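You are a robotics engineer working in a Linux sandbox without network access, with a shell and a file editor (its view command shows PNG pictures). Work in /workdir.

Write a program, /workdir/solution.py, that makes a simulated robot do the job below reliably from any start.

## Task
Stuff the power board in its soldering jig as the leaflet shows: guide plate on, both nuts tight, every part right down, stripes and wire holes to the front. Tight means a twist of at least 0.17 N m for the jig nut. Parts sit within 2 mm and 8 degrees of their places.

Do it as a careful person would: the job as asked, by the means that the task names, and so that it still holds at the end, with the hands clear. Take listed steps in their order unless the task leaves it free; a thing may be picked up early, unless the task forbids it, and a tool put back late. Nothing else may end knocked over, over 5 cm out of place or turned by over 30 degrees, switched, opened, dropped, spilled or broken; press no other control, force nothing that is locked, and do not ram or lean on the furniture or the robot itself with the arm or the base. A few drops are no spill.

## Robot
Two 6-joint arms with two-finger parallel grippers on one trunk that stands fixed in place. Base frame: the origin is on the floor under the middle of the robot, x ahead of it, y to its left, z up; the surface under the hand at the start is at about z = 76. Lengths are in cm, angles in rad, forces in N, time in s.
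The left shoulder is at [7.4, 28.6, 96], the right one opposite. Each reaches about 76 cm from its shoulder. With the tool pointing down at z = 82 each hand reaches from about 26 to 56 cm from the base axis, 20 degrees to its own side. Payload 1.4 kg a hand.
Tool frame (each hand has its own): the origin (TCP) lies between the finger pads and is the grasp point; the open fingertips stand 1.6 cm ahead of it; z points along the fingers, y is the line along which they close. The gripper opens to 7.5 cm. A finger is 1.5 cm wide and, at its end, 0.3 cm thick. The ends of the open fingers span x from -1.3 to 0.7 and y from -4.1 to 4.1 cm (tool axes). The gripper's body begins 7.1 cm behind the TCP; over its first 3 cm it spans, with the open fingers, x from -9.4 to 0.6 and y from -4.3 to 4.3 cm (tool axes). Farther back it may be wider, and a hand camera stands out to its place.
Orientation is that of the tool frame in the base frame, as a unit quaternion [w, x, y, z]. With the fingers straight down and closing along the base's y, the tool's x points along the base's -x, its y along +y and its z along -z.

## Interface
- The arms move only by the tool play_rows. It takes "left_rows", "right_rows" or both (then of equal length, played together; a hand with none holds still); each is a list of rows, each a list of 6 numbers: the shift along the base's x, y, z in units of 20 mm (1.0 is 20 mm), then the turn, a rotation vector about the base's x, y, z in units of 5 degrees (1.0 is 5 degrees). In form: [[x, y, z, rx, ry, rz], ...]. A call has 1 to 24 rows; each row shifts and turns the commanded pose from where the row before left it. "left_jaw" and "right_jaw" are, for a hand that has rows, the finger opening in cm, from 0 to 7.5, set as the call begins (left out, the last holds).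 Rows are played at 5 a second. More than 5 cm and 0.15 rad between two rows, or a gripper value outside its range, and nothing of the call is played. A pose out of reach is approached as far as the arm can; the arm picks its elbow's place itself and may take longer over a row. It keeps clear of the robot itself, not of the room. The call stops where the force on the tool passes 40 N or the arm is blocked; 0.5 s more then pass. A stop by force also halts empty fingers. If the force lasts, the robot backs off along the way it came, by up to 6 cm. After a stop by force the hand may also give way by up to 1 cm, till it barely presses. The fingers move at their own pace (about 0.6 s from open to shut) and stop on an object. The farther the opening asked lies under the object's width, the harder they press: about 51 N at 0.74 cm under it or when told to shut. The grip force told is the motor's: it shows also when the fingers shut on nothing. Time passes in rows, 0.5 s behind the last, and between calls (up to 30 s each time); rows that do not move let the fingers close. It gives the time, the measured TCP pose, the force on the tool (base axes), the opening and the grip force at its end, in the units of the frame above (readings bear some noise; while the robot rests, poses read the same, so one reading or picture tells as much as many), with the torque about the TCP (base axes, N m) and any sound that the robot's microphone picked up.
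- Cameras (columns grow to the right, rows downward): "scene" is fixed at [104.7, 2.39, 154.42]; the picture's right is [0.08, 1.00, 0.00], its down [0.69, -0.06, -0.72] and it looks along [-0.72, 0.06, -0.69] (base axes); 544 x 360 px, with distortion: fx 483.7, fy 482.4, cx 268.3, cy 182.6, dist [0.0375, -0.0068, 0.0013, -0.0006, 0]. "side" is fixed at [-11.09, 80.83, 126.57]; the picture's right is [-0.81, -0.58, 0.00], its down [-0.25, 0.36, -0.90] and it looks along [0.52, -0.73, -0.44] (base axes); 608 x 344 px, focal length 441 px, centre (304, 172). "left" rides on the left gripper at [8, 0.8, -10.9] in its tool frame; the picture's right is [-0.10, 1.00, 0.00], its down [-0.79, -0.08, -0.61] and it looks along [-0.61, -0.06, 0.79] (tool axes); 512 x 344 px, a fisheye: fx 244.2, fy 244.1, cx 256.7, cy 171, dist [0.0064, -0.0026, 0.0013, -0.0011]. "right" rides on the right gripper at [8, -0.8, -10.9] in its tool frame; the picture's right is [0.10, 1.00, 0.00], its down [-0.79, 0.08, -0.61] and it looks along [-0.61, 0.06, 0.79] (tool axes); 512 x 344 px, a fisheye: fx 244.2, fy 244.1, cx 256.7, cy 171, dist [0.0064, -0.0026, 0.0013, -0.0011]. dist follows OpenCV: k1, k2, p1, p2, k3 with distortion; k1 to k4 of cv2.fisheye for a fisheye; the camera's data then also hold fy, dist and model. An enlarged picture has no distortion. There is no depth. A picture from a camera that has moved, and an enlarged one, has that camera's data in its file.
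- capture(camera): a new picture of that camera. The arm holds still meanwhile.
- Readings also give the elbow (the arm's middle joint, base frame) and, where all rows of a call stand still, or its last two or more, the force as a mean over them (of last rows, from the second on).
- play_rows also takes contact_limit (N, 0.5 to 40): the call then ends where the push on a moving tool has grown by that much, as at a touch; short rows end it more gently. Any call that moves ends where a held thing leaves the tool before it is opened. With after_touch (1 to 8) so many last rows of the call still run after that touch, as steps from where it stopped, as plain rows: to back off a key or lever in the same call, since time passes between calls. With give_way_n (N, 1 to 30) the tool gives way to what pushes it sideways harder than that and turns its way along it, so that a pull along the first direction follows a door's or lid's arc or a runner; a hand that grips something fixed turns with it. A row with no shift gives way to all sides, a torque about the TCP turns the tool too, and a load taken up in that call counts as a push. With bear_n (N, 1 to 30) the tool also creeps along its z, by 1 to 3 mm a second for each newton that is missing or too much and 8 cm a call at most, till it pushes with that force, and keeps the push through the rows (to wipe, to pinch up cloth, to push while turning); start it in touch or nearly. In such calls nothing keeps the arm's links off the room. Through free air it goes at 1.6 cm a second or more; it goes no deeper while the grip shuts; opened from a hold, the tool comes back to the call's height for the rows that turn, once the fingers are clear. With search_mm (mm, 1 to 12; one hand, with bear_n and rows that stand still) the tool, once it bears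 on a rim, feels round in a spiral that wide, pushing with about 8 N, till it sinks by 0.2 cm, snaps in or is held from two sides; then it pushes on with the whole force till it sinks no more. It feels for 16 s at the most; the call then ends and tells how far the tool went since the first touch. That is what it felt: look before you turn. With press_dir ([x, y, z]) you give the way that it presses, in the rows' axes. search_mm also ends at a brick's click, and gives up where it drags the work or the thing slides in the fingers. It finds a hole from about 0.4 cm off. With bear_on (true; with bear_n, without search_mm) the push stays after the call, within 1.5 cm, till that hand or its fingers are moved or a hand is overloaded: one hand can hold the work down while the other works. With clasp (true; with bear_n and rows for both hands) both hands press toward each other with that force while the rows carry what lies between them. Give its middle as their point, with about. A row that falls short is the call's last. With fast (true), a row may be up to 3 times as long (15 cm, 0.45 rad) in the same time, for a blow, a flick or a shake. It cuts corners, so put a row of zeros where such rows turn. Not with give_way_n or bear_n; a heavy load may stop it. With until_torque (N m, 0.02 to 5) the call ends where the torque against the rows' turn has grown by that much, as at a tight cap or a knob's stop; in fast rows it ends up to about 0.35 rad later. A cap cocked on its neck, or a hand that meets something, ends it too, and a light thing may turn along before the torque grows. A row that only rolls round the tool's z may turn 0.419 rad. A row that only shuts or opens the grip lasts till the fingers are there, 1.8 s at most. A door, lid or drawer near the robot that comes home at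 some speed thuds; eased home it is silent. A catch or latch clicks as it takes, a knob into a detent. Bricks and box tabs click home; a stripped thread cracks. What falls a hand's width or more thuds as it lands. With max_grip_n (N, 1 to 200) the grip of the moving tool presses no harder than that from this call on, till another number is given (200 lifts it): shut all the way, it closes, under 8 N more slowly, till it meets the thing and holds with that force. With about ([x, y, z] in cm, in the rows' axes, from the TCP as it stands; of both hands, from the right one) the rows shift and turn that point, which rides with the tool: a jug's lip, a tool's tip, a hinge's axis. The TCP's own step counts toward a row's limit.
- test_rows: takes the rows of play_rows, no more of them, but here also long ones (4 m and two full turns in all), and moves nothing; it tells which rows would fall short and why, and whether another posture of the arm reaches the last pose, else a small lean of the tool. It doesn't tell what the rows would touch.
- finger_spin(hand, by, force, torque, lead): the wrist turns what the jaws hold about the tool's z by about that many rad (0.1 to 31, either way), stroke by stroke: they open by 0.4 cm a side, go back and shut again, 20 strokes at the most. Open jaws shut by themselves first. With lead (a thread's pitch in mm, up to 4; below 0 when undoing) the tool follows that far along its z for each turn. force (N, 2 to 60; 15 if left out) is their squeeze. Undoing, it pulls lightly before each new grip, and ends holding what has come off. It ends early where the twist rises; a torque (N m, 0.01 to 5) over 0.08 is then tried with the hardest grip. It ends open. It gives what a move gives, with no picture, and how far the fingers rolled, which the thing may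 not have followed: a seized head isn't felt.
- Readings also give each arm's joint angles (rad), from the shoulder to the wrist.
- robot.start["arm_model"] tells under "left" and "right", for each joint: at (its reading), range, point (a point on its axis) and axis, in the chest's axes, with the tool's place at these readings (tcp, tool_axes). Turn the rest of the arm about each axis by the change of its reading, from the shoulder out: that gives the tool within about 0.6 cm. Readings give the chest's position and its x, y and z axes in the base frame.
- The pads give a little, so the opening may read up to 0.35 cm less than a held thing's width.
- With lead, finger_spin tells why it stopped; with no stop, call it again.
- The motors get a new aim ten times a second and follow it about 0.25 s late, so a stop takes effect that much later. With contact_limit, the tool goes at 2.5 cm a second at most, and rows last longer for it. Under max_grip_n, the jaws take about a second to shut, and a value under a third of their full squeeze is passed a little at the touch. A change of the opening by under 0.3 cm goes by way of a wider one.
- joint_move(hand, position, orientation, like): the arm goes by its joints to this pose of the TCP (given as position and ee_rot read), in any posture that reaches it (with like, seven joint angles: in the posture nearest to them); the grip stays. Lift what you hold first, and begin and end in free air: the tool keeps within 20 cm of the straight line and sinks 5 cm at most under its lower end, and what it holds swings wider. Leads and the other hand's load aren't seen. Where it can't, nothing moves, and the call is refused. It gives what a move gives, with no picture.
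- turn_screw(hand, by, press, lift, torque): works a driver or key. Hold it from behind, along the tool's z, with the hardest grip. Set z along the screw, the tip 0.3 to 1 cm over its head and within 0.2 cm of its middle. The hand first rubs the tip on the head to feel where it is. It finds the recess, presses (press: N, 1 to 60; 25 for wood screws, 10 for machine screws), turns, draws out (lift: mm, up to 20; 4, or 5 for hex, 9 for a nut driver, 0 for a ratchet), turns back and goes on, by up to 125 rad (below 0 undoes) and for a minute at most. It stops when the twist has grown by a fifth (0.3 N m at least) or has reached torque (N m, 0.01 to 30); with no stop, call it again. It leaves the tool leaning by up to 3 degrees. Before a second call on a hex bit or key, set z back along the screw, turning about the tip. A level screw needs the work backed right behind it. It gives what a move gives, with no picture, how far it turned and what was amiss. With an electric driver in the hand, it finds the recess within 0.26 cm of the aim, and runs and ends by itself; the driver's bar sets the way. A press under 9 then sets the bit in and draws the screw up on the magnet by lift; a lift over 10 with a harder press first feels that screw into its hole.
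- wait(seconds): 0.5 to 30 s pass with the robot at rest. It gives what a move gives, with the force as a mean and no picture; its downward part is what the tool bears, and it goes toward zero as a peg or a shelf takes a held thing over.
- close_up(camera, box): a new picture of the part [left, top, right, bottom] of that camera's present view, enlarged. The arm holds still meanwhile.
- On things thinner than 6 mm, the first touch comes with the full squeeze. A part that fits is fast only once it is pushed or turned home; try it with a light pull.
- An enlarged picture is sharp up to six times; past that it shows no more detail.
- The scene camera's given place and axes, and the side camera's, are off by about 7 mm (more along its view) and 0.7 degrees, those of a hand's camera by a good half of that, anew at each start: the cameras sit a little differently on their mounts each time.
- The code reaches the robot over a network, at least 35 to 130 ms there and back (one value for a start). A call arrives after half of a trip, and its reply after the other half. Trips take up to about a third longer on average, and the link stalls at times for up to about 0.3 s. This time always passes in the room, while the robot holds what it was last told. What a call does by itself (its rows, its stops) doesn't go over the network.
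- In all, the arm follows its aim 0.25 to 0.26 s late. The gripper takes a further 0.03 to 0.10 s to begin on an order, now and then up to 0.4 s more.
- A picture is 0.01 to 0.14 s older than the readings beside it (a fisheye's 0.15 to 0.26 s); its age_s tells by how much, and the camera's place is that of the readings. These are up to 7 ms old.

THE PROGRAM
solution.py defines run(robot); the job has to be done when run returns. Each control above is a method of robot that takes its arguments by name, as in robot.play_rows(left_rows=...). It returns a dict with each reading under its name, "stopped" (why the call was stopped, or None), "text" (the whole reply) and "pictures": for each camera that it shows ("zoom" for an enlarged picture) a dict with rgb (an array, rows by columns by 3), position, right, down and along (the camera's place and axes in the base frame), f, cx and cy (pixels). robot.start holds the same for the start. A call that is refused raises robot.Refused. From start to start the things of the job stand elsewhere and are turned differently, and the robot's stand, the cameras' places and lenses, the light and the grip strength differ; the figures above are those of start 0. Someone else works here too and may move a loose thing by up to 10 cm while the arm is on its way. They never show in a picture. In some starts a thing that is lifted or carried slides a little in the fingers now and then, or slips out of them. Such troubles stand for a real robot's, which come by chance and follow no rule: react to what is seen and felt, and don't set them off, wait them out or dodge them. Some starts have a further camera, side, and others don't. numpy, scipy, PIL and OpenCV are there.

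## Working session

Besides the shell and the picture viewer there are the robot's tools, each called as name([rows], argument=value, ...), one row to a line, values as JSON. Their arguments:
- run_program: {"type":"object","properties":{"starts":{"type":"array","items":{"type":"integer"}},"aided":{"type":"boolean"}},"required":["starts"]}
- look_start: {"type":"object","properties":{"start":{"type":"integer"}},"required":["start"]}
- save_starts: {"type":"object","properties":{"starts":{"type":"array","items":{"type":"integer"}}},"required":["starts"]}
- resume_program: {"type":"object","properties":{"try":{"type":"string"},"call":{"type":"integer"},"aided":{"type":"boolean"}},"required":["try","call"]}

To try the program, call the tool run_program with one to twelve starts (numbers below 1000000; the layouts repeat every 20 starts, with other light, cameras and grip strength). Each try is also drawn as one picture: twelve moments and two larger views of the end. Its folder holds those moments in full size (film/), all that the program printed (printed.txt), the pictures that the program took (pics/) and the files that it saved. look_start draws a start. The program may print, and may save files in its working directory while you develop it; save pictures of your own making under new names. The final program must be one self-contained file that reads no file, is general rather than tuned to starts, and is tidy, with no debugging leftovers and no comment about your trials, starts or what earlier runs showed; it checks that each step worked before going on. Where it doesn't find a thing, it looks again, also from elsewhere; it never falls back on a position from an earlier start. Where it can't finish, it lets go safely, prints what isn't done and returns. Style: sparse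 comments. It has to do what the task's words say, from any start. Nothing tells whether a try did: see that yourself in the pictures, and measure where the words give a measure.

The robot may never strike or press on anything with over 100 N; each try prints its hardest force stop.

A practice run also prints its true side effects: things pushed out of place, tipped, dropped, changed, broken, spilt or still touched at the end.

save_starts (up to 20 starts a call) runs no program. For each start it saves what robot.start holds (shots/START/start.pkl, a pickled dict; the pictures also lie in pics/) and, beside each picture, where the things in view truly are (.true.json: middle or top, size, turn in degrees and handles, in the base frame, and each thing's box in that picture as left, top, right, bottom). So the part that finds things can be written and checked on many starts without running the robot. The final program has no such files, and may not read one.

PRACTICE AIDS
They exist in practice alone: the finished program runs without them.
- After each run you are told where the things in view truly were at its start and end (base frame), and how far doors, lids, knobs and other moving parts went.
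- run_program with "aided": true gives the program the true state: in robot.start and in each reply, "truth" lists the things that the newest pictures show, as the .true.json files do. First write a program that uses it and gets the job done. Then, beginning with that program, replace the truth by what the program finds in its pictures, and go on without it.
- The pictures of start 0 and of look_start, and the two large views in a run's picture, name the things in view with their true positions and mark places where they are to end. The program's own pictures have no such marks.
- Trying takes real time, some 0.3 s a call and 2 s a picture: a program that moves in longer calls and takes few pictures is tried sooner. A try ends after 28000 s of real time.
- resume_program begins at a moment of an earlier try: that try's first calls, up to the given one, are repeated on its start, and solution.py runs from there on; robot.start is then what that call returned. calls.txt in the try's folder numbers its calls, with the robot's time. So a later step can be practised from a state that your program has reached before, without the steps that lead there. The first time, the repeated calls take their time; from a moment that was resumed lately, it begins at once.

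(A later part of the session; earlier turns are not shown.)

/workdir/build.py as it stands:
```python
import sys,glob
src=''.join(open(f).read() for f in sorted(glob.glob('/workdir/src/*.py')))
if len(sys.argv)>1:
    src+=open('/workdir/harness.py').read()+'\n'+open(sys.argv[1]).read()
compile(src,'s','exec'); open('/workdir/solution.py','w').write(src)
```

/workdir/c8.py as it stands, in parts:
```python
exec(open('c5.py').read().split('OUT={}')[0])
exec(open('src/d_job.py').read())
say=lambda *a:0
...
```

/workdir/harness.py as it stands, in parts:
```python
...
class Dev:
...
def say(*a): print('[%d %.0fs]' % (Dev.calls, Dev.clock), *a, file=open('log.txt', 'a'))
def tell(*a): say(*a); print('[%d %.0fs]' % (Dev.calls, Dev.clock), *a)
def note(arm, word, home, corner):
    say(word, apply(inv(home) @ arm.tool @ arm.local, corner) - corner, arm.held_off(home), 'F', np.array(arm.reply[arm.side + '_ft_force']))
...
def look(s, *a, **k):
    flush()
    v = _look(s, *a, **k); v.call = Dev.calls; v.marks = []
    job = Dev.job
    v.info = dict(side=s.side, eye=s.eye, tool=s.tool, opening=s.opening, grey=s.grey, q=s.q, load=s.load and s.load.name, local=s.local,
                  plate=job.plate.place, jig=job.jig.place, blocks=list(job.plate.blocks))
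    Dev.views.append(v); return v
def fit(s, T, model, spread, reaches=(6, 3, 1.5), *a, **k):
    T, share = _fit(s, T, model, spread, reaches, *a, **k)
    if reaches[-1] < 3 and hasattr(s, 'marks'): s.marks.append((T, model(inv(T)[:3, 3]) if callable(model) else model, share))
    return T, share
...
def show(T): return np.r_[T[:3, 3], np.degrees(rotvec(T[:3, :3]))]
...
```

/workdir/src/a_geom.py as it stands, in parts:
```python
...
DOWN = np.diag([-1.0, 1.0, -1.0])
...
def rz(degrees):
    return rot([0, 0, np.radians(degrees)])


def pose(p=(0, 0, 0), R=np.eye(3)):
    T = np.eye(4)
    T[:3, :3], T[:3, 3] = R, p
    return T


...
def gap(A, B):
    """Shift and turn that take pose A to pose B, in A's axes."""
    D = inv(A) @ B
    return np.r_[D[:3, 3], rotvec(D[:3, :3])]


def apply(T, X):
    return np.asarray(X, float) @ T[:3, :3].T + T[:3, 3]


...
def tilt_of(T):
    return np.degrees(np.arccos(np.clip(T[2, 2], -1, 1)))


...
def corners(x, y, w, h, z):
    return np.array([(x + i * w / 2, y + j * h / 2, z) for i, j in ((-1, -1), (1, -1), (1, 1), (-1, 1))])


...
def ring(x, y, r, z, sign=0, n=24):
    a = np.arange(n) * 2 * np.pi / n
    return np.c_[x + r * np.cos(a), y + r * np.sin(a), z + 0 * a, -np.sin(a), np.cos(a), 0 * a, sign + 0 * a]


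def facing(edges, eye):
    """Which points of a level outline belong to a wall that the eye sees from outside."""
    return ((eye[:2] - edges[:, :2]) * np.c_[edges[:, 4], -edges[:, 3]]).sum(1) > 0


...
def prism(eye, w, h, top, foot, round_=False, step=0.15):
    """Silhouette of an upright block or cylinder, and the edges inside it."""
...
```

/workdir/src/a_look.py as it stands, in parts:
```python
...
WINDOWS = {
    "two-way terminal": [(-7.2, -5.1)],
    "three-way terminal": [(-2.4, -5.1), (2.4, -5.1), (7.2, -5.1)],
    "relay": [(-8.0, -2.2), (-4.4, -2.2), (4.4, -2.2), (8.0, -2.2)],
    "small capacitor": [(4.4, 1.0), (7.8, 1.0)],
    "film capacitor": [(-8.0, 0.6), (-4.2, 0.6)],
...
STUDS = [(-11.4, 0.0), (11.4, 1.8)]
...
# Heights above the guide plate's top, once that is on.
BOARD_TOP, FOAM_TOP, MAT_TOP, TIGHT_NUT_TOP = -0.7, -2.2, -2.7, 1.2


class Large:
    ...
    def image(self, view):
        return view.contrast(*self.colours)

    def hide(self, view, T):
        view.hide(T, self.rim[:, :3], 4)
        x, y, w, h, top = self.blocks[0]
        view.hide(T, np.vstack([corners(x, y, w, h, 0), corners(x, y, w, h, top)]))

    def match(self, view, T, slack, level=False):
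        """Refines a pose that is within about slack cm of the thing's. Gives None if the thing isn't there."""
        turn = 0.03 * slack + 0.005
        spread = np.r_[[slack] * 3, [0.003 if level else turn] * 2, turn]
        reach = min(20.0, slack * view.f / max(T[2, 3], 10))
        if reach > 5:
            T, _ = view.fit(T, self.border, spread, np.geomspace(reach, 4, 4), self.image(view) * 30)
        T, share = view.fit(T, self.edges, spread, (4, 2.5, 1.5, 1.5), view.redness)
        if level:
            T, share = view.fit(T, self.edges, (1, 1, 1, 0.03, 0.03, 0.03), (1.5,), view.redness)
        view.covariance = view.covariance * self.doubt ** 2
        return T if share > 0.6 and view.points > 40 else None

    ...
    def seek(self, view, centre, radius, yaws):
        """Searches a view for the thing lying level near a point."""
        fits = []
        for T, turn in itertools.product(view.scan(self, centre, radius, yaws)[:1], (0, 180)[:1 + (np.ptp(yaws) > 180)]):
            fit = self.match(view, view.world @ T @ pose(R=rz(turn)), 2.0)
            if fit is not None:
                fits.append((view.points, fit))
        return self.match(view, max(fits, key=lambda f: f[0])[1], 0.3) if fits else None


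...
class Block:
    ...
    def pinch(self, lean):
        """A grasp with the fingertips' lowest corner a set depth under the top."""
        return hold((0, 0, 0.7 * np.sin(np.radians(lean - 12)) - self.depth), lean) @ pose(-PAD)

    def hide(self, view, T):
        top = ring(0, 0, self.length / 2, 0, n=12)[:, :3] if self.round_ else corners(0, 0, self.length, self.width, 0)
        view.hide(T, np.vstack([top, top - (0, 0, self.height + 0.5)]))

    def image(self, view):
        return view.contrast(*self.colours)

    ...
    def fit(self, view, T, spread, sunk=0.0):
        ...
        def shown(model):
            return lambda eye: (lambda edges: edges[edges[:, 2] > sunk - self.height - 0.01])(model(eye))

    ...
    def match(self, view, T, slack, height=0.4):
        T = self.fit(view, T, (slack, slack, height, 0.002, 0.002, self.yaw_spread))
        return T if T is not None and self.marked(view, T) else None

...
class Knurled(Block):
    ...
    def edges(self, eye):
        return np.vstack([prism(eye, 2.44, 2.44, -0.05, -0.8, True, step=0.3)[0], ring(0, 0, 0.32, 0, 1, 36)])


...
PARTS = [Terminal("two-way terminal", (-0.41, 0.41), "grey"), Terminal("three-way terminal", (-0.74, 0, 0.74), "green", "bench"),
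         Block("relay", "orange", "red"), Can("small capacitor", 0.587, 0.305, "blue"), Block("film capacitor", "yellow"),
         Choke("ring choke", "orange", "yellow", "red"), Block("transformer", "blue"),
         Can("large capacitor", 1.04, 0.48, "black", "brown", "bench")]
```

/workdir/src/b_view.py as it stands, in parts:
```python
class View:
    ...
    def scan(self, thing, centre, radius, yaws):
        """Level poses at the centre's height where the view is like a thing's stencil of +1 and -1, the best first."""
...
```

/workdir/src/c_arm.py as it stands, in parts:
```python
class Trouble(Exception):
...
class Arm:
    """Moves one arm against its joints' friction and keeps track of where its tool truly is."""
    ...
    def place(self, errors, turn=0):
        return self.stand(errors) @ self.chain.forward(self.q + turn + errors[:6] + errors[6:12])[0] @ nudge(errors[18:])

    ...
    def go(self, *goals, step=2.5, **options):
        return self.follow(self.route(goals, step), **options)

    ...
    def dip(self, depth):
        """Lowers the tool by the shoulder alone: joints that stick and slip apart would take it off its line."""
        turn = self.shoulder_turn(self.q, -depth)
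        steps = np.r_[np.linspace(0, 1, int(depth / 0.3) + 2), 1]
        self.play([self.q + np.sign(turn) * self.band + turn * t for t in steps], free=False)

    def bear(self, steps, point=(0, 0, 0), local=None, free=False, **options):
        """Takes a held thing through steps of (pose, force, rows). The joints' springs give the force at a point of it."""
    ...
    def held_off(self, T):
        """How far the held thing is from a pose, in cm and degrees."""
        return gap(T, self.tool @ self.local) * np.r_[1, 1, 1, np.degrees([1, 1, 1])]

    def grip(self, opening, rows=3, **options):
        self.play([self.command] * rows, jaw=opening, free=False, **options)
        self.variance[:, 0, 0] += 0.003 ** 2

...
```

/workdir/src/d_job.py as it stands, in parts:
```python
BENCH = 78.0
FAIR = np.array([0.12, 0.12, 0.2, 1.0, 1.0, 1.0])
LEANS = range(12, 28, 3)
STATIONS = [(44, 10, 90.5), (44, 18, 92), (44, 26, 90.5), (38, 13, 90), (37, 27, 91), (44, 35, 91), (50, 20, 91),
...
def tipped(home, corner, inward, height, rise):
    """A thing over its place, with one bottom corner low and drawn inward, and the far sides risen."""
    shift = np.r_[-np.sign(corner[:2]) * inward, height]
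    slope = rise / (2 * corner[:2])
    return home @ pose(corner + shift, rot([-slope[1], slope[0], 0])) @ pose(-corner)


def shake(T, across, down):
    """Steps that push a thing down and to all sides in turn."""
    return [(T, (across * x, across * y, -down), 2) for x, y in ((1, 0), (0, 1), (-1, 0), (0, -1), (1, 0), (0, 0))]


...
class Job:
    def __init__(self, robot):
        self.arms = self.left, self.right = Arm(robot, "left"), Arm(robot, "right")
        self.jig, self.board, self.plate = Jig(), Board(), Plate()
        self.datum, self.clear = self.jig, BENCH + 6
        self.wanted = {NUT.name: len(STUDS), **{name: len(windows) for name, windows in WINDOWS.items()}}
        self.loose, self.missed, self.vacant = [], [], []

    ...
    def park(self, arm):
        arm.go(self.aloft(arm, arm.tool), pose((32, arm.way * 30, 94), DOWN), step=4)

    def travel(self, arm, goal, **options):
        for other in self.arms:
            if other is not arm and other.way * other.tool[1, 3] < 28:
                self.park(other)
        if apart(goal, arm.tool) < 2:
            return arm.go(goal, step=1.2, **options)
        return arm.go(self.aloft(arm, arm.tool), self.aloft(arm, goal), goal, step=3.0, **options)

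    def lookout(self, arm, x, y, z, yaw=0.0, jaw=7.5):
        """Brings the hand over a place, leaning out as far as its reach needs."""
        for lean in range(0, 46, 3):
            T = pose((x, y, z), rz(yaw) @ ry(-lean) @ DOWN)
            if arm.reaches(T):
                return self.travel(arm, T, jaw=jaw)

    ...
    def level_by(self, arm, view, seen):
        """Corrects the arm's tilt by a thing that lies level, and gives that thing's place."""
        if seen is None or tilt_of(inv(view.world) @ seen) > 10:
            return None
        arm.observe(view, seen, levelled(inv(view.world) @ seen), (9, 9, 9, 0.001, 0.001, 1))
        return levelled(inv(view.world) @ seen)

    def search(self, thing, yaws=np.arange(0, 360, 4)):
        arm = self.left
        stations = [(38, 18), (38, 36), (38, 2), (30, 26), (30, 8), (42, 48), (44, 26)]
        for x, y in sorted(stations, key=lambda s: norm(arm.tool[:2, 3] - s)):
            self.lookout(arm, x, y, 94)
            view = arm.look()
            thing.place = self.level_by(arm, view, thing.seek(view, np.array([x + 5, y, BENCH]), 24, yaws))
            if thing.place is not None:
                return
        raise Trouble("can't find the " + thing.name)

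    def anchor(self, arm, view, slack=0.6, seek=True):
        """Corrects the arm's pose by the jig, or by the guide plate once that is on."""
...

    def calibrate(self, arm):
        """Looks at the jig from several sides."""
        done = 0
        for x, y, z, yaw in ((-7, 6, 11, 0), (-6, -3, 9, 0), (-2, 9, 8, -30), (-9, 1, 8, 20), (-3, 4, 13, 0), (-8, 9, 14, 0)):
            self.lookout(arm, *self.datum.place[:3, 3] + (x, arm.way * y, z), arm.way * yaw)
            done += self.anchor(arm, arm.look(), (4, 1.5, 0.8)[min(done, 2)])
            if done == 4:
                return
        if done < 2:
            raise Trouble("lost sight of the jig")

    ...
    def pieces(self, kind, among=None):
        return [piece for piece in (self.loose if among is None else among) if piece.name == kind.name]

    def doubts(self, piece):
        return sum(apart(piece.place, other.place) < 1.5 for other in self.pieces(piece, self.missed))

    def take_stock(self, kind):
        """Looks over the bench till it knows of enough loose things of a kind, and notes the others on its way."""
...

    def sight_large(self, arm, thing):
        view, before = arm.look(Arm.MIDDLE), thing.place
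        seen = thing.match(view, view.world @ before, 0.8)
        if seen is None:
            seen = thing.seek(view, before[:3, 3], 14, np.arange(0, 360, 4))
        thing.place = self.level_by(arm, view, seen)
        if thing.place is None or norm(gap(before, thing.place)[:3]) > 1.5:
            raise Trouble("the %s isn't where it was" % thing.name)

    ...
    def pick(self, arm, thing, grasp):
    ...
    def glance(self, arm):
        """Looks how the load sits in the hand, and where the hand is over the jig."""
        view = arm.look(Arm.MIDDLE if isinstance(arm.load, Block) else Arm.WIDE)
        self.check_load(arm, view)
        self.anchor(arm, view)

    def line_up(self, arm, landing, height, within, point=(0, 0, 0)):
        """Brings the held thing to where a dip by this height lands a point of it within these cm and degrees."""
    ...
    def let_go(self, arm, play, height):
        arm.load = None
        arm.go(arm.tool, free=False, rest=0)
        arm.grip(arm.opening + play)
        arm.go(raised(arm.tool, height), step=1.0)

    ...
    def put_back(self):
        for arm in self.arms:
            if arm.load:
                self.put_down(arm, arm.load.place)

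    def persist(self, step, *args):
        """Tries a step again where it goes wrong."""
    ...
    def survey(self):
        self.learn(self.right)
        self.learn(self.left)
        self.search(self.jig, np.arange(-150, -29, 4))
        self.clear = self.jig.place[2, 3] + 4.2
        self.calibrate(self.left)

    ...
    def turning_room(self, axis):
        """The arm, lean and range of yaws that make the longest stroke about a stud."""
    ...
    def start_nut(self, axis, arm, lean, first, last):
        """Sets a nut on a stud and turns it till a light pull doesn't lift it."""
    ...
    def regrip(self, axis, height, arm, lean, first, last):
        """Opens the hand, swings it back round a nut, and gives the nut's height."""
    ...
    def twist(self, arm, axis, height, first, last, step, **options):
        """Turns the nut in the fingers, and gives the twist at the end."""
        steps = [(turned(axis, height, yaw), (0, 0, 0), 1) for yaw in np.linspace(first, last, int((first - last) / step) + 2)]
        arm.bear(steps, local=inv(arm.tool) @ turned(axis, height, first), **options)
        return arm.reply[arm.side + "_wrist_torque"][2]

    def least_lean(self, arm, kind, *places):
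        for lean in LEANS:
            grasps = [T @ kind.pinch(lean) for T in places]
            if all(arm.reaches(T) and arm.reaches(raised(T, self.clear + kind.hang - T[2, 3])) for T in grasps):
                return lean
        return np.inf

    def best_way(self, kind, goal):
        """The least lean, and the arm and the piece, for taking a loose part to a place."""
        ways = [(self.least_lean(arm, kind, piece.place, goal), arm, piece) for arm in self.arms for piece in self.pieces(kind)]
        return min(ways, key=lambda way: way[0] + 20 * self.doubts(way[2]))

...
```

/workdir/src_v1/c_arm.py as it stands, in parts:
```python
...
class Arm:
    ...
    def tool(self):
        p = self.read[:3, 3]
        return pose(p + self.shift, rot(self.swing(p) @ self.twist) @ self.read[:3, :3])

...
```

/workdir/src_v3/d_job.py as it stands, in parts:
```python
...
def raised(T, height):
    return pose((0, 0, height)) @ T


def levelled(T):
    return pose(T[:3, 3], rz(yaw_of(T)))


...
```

View /workdir/v/a.png

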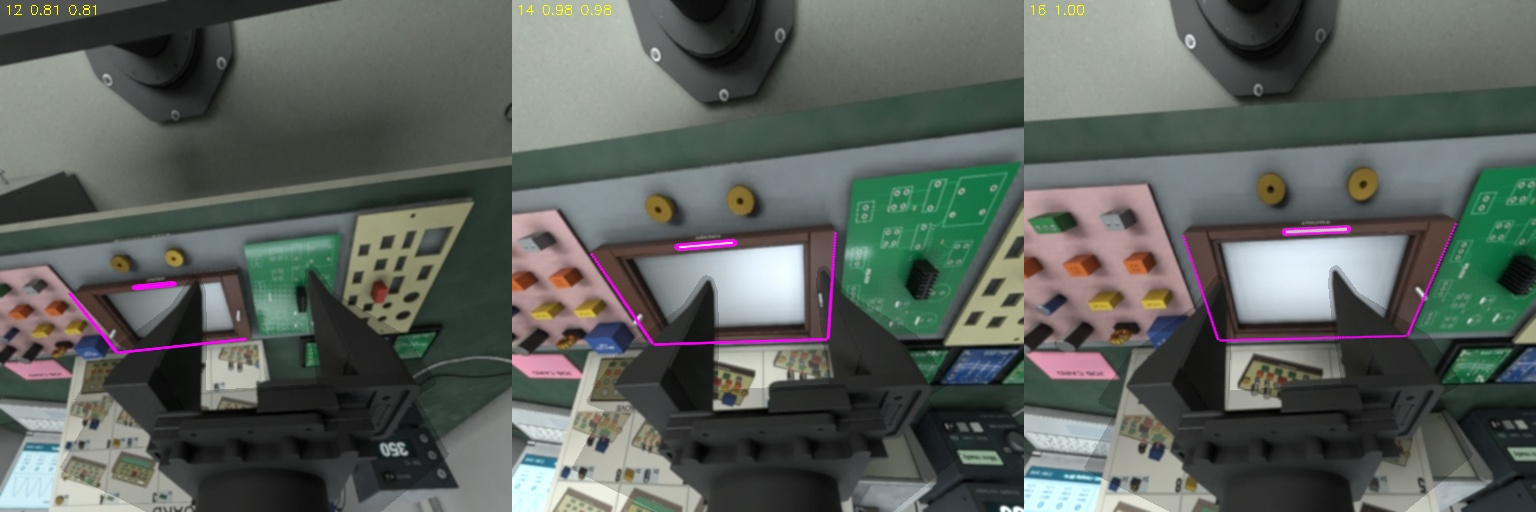

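```bash
cd /workdir && cp -r src src_v4 && python - <<'E'
import re
def sub(f,a,b):
    s=open(f).read(); assert s.count(a)==1,(f,a,s.count(a)); open(f,'w').write(s.replace(a,b))
L='src/a_look.py'; J='src/d_job.py'
sub(L,'''        if reach > 5:
            T, _ = view.fit(T, self.border, spread, np.geomspace(reach, 4, 4), self.image(view) * 30)
        T, share = view.fit(T, self.edges, spread, (4, 2.5, 1.5, 1.5), view.redness)
        if level:
            T, share = view.fit(T, self.edges, (1, 1, 1, 0.03, 0.03, 0.03), (1.5,), view.redness)
''','''        guesses = [T]
        if reach > 5:
            guesses.append(view.fit(T, self.border, spread, np.geomspace(reach, 4, 4), self.image(view) * 30)[0])
        T, _ = max((view.fit(T, self.edges, spread, (4, 2.5, 1.5, 1.5), view.redness) for T in guesses), key=lambda fit: fit[1])
        T, share = view.fit(T, self.edges, (1, 1, 1, 0.03, 0.03, 0.03) if level else spread, (1.5,), view.redness)
''')
sub(L,'''        fits = []
        for T, turn in itertools.product(view.scan(self, centre, radius, yaws)[:1], (0, 180)[:1 + (np.ptp(yaws) > 180)]):
            fit = self.match(view, view.world @ T @ pose(R=rz(turn)), 2.0)
            if fit is not None:
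                fits.append((view.points, fit))
        return self.match(view, max(fits, key=lambda f: f[0])[1], 0.3) if fits else None
''','''        for height in (0, 1.5, -1.5):
            fits, turns = [], (0, 180)[:1 + (np.ptp(yaws) > 180)]
            for T, turn in itertools.product(view.scan(self, centre + (0, 0, height), radius, yaws)[:1], turns):
                fit = self.match(view, view.world @ T @ pose(R=rz(turn)), 2.0)
                if fit is not None:
                    fits.append((view.points, fit))
            if fits:
                return self.match(view, max(fits, key=lambda f: f[0])[1], 0.3)
        return None
''')
sub(L,'''        return np.vstack([prism(eye, 2.44, 2.44, -0.05, -0.8, True, step=0.3)[0], ring(0, 0, 0.32, 0, 1, 36)])
''','''        top, foot = ring(0, 0, 1.228, -0.05, n=48), ring(0, 0, 1.246, -0.86, n=48)
        return np.vstack([top[~facing(top, eye)], foot[facing(foot, eye)], ring(0, 0, 0.316, 0, 1)])
''')
sub(L,'''edges[:, 2] > sunk - self.height - 0.01]''','''edges[:, 2] > sunk - self.height - 0.1]''')
sub(L,'''BOARD_TOP, FOAM_TOP, MAT_TOP, TIGHT_NUT_TOP = -0.7, -2.2, -2.7, 1.2
''','''BOARD_TOP, FOAM_TOP, MAT_TOP, TIGHT_NUT_TOP = -0.7, -2.2, -2.7, 1.2
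PIN = 0.5
''')
sub(J,'LEANS = range(12, 28, 3)','LEANS = range(12, 52, 3)')
sub(J,'pose((32, arm.way * 30, 94), DOWN), step=4)','pose((26, arm.way * 44, 95), DOWN), step=4.5)')
sub(J,'other.way * other.tool[1, 3] < 28','other.way * other.tool[1, 3] < 41')
sub(J,'self.loose, self.missed, self.vacant = [], [], []','self.loose, self.missed = [], []')
sub(J,'''            thing.place = self.level_by(arm, view, thing.seek(view, np.array([x + 5, y, BENCH]), 24, yaws))
            if thing.place is not None:
                return
''','''            seen = thing.seek(view, np.array([x + 5, y, BENCH]), 24, yaws)
            if seen is not None and tilt_of(inv(view.world) @ seen) < 12:
                thing.place = levelled(inv(view.world) @ seen)
                return
''')
sub(J,'''    def sight_large(self, arm, thing):
        view, before = arm.look(Arm.MIDDLE), thing.place
''','''    def sight_large(self, arm, thing, box=Arm.MIDDLE, leeway=1.5):
        view, before = arm.look(box), thing.place
''')
sub(J,'norm(gap(before, thing.place)[:3]) > 1.5:','norm(gap(before, thing.place)[:3]) > leeway:')
sub(J,'''        self.clear = self.jig.place[2, 3] + 4.2
''','''        self.lookout(self.left, *self.jig.place[:2, 3] - (7, 0), 92)
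        self.sight_large(self.left, self.jig, Arm.WIDE, 8)
        self.clear = self.jig.place[2, 3] + 4.2
''')
s=open(J).read()
i=s.index('    def best_way(')
s=s[:i]+'''    def best_way(self, kind, home):
        """The lean, the arm and the piece that take a loose part to its place with the least stretching."""
        ways = [(self.least_lean(arm, kind, piece.place, home), arm, piece) for arm in self.arms for piece in self.pieces(kind)]
        way = min(ways, key=lambda way: way[0] + 0.25 * self.least_lean(way[1], kind, home) + 20 * self.doubts(way[2]))
        if np.isinf(way[0]):
            raise Trouble("no arm reaches both a %s and its window" % kind.name)
        return way

    def insert(self, arm, home):
        """Lowers the held part's pins into its window, catches its lowest corner in the window's corner and rights it."""
        part, side = arm.load, -arm.way
        corner = np.r_[np.array([side * part.length, -part.width]) * (0.354 if part.round_ else 0.5), -part.height]
        rise = 0.1 + 0.1 * np.abs(corner[:2])
        for inward in (0.0, -0.12, 0.12, 0.0):
            self.line_up(arm, tipped(home, corner, inward, PIN - BOARD_TOP, rise), 0.4, (0.08, 0.08, 0.25, 1.5, 1.5, 0.7), corner)
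            arm.dip(1.1)
            note(arm, 'dipped', home, corner)
            height = max(0.45, apply(inv(home) @ arm.tool @ arm.local, corner)[2] + part.height - 0.3)
            arm.bear([(tipped(home, corner, 0.25, height, rise), (-1.5 * side, 1.5, -0.5), 3)], corner)
            note(arm, 'swept', home, corner)
            caught = tipped(home, corner, 0, 0.45, rise)
            arm.bear([(caught, (4 * side, 0, -1), 3), (caught, (3 * side, -4, -1), 3)], corner)
            note(arm, 'pushed', home, corner)
            arm.bear([(raised(home, 0.4), (2 * side, -2, -2), 3), (home, (0, 0, -3), 3)], corner)
            note(arm, 'pressed', home, corner)
            for _ in range(2):
                off = arm.held_off(home)
                if 0.2 < off[2] < 1.0 and norm(off[:2]) < 0.45:
                    arm.bear(shake(home, 2.5, 3), (0, 0, -part.height))
                    note(arm, 'shaken', home, corner)
            if (np.abs(arm.held_off(home)[:3]) < (0.4, 0.4, 0.33)).all():
                return
            arm.go(raised(arm.tool, 2.0 - arm.held_off(home)[2]), step=0.6)
            self.glance(arm)
        raise Trouble("the %s won't go into its window" % part.name)

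    def stands_off(self, arm, kind, home):
        """How far a fitted part is seen to be from its place, in cm and rad."""
        view = arm.look(Arm.MIDDLE)
        self.anchor(arm, view)
        for x, y, w, h, top in self.plate.blocks:
            if y < gap(self.plate.place, home)[1] - 1:
                view.hide(view.world @ self.plate.place, np.vstack([corners(x, y, w, h, 0), corners(x, y, w, h, top)]), 2)
        seen = kind.fit(view, view.world @ home, (0.15, 0.15, 0.4, 0.002, 0.002, kind.yaw_spread), 1.0)
        return None if seen is None else gap(home, inv(view.world) @ seen)

    def fit_part(self, kind, window):
        home = self.plate.place @ pose((*window, BOARD_TOP + kind.height))
        self.take_stock(kind)
        lean, arm, piece = self.best_way(kind, home)
        self.pick(arm, piece, piece.pinch(lean))
        self.insert(arm, home)
        self.let_go(arm, 0.8, 2.5)
        self.plate.blocks.append((*window, kind.length, kind.width, BOARD_TOP + kind.height))
        self.wanted[kind.name] -= 1
        return self.stands_off(arm, kind, home), arm.side, lean
'''
open(J,'w').write(s)
sub(J,'''    def calibrate(self, arm):
        """Looks at the jig from several sides."""
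''','''    def calibrate(self, arm):
        """Looks at the jig from several sides."""
''')
E
cat > g1.py <<'E'
def attempt(job, step, *args):
    for left in (1, 1, 0):
        try: return step(*args)
        except Trouble as t:
            tell('TROUBLE', t)
            try: job.put_back()
            except Trouble as t: tell('TROUBLE2', t)
def nut_test(job, stud, hard):
    axis = job.plate.place @ pose((*stud, 0))
    room = arm, lean, first, last = job.turning_room(axis)
    job.start_nut(axis, *room)
    tell('nut started', arm.side, lean, first, last)
    height = 2.0; out = []
    for i in range(24):
        height = job.regrip(axis, height, *room)
        arm.grip(2.2, rows=2)
        t = job.twist(arm, axis, height, first, last, 16, fast=True)
        say('stroke', i, height, t, arm.squeeze, arm.opening); out.append('%.2f/%.2f' % (height, t))
        if t > 0.22 and height < 1.45: break
    tell('strokes', ' '.join(out), arm.squeeze)
    height = job.regrip(axis, height, *room)
    y = first; out = []
    for jaw in (2.3, 2.2, 2.1, 2.0, 1.85, 1.7, 0)[:7 if hard else 3]:
        arm.grip(3.2, rows=2); arm.grip(jaw, rows=3)
        t = job.twist(arm, axis, height, y, y - 24, 4); y -= 24
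        out.append('%.2f: %.2f Nm %.0f N;' % (jaw, t, arm.squeeze))
    tell('tight', ' '.join(out))
    arm.grip(4.4); arm.go(raised(arm.tool, 3)); arm.look(Arm.MIDDLE)
def script(job):
    job.persist(job.survey); tell('jig', show(job.jig.place))
    job.persist(job.seat_board)
    job.persist(job.fit_plate); tell('plate done', gap(raised(job.jig.place,0.33), job.plate.place)*[1,1,1,57,57,57])
    job.calibrate(job.right)
    nuts = Dev.robot.start['left_position'][1] > 7.5
    if nuts:
        for stud in STUDS: attempt(job, nut_test, job, stud, stud is STUDS[0])
        return
    for kind in PARTS:
        for window in WINDOWS[kind.name]:
            r = attempt(job, job.fit_part, kind, window)
            if r is None: job.wanted[kind.name] -= 1
            else: tell(kind.name[:7], window, r[0] is not None and r[0][[0, 1, 2, 5]] * [1, 1, 1, 57], *r[1:])
E
sed -i "s/if reaches\[-1\] < 3 and hasattr(s, 'marks'): s.marks.append/if reaches[-1] < 3 and reaches != (4, 2.5, 1.5, 1.5) and hasattr(s, 'marks'): s.marks.append/" harness.py
python build.py g1.py && python mock.py 0 && python mock.py 1
```

```text
[16 23s] jig [ 46.4   10.    79.37   0.     0.   -90.  ]
[59 85s] plate done [-0.   -0.   -0.01  0.    0.    0.  ]
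[91 133s] two-way (-7.2, -5.1) [-0.   -0.   -0.01  0.  ] left 12
[123 178s] three-w (-2.4, -5.1) [-0.   -0.01 -0.01 -0.  ] left 30
[144 206s] three-w (2.4, -5.1) [ 0.01 -0.   -0.01  0.  ] right 15
[164 232s] three-w (7.2, -5.1) [ 0.   -0.   -0.01  0.  ] right 12
[185 263s] relay (-8.0, -2.2) [-0.   -0.01 -0.01  0.  ] left 18
[205 288s] relay (-4.4, -2.2) [-0.   -0.01 -0.01 -0.  ] left 36
[226 316s] relay (4.4, -2.2) [ 0.   -0.01 -0.01 -0.  ] right 18
[246 342s] relay (8.0, -2.2) [ 0.   -0.   -0.01 -0.  ] right 12
[266 367s] small c (4.4, 1.0) [ 0.01 -0.01 -0.02  0.  ] right 24
[286 393s] small c (7.8, 1.0) [ 0.   -0.01 -0.01  0.  ] right 18
[307 423s] film ca (-8.0, 0.6) [-0.   -0.01 -0.01 -0.  ] left 30
[327 449s] film ca (-4.2, 0.6) [-0.   -0.01 -0.02 -0.  ] left 45
[348 478s] ring ch (-2.0, 4.8) [ 0.01 -0.01 -0.02  0.01] right 48
[369 509s] transfo (-7.2, 4.0) [-0.   -0.01 -0.02 -0.  ] left 39
[390 538s] large c (3.0, 4.5) [ 0.01 -0.01 -0.02  0.  ] right 36
[410 563s] large c (7.4, 4.5) [ 0.   -0.01 -0.02  0.  ] right 27
[410 563s] END wall 41
[16 25s] jig [ 46.4   10.    79.37   0.     0.   -90.  ]
[59 87s] plate done [-0.   -0.   -0.01  0.    0.    0.  ]
[88 135s] nut started left 10 100 -125
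[123 199s] strokes 2.10/0.08 1.95/0.08 1.80/0.08 1.65/0.08 1.50/0.08 1.35/0.30 0
[147 236s] tight 2.30: 0.30 Nm 0 N; 2.20: 0.30 Nm 0 N; 2.10: 0.30 Nm 0 N; 2.00: 0.30 Nm 0 N; 1.85: 0.30 Nm 0 N; 1.70: 0.30 Nm 0 N; 0.00: 0.30 Nm 0 N;
[168 271s] nut started right 10 125 -80
[198 326s] strokes 2.10/0.08 1.95/0.08 1.80/0.08 1.65/0.08 1.49/0.08 1.34/0.30 0
[210 344s] tight 2.30: 0.30 Nm 0 N; 2.20: 0.30 Nm 0 N; 2.10: 0.30 Nm 0 N;
[213 347s] END wall 13
```

```bash
cd /workdir && sed -i "s/\[1\] > 7.5/[1] > 8.3/" g1.py && python build.py g1.py && nproc
```

```text
2
```

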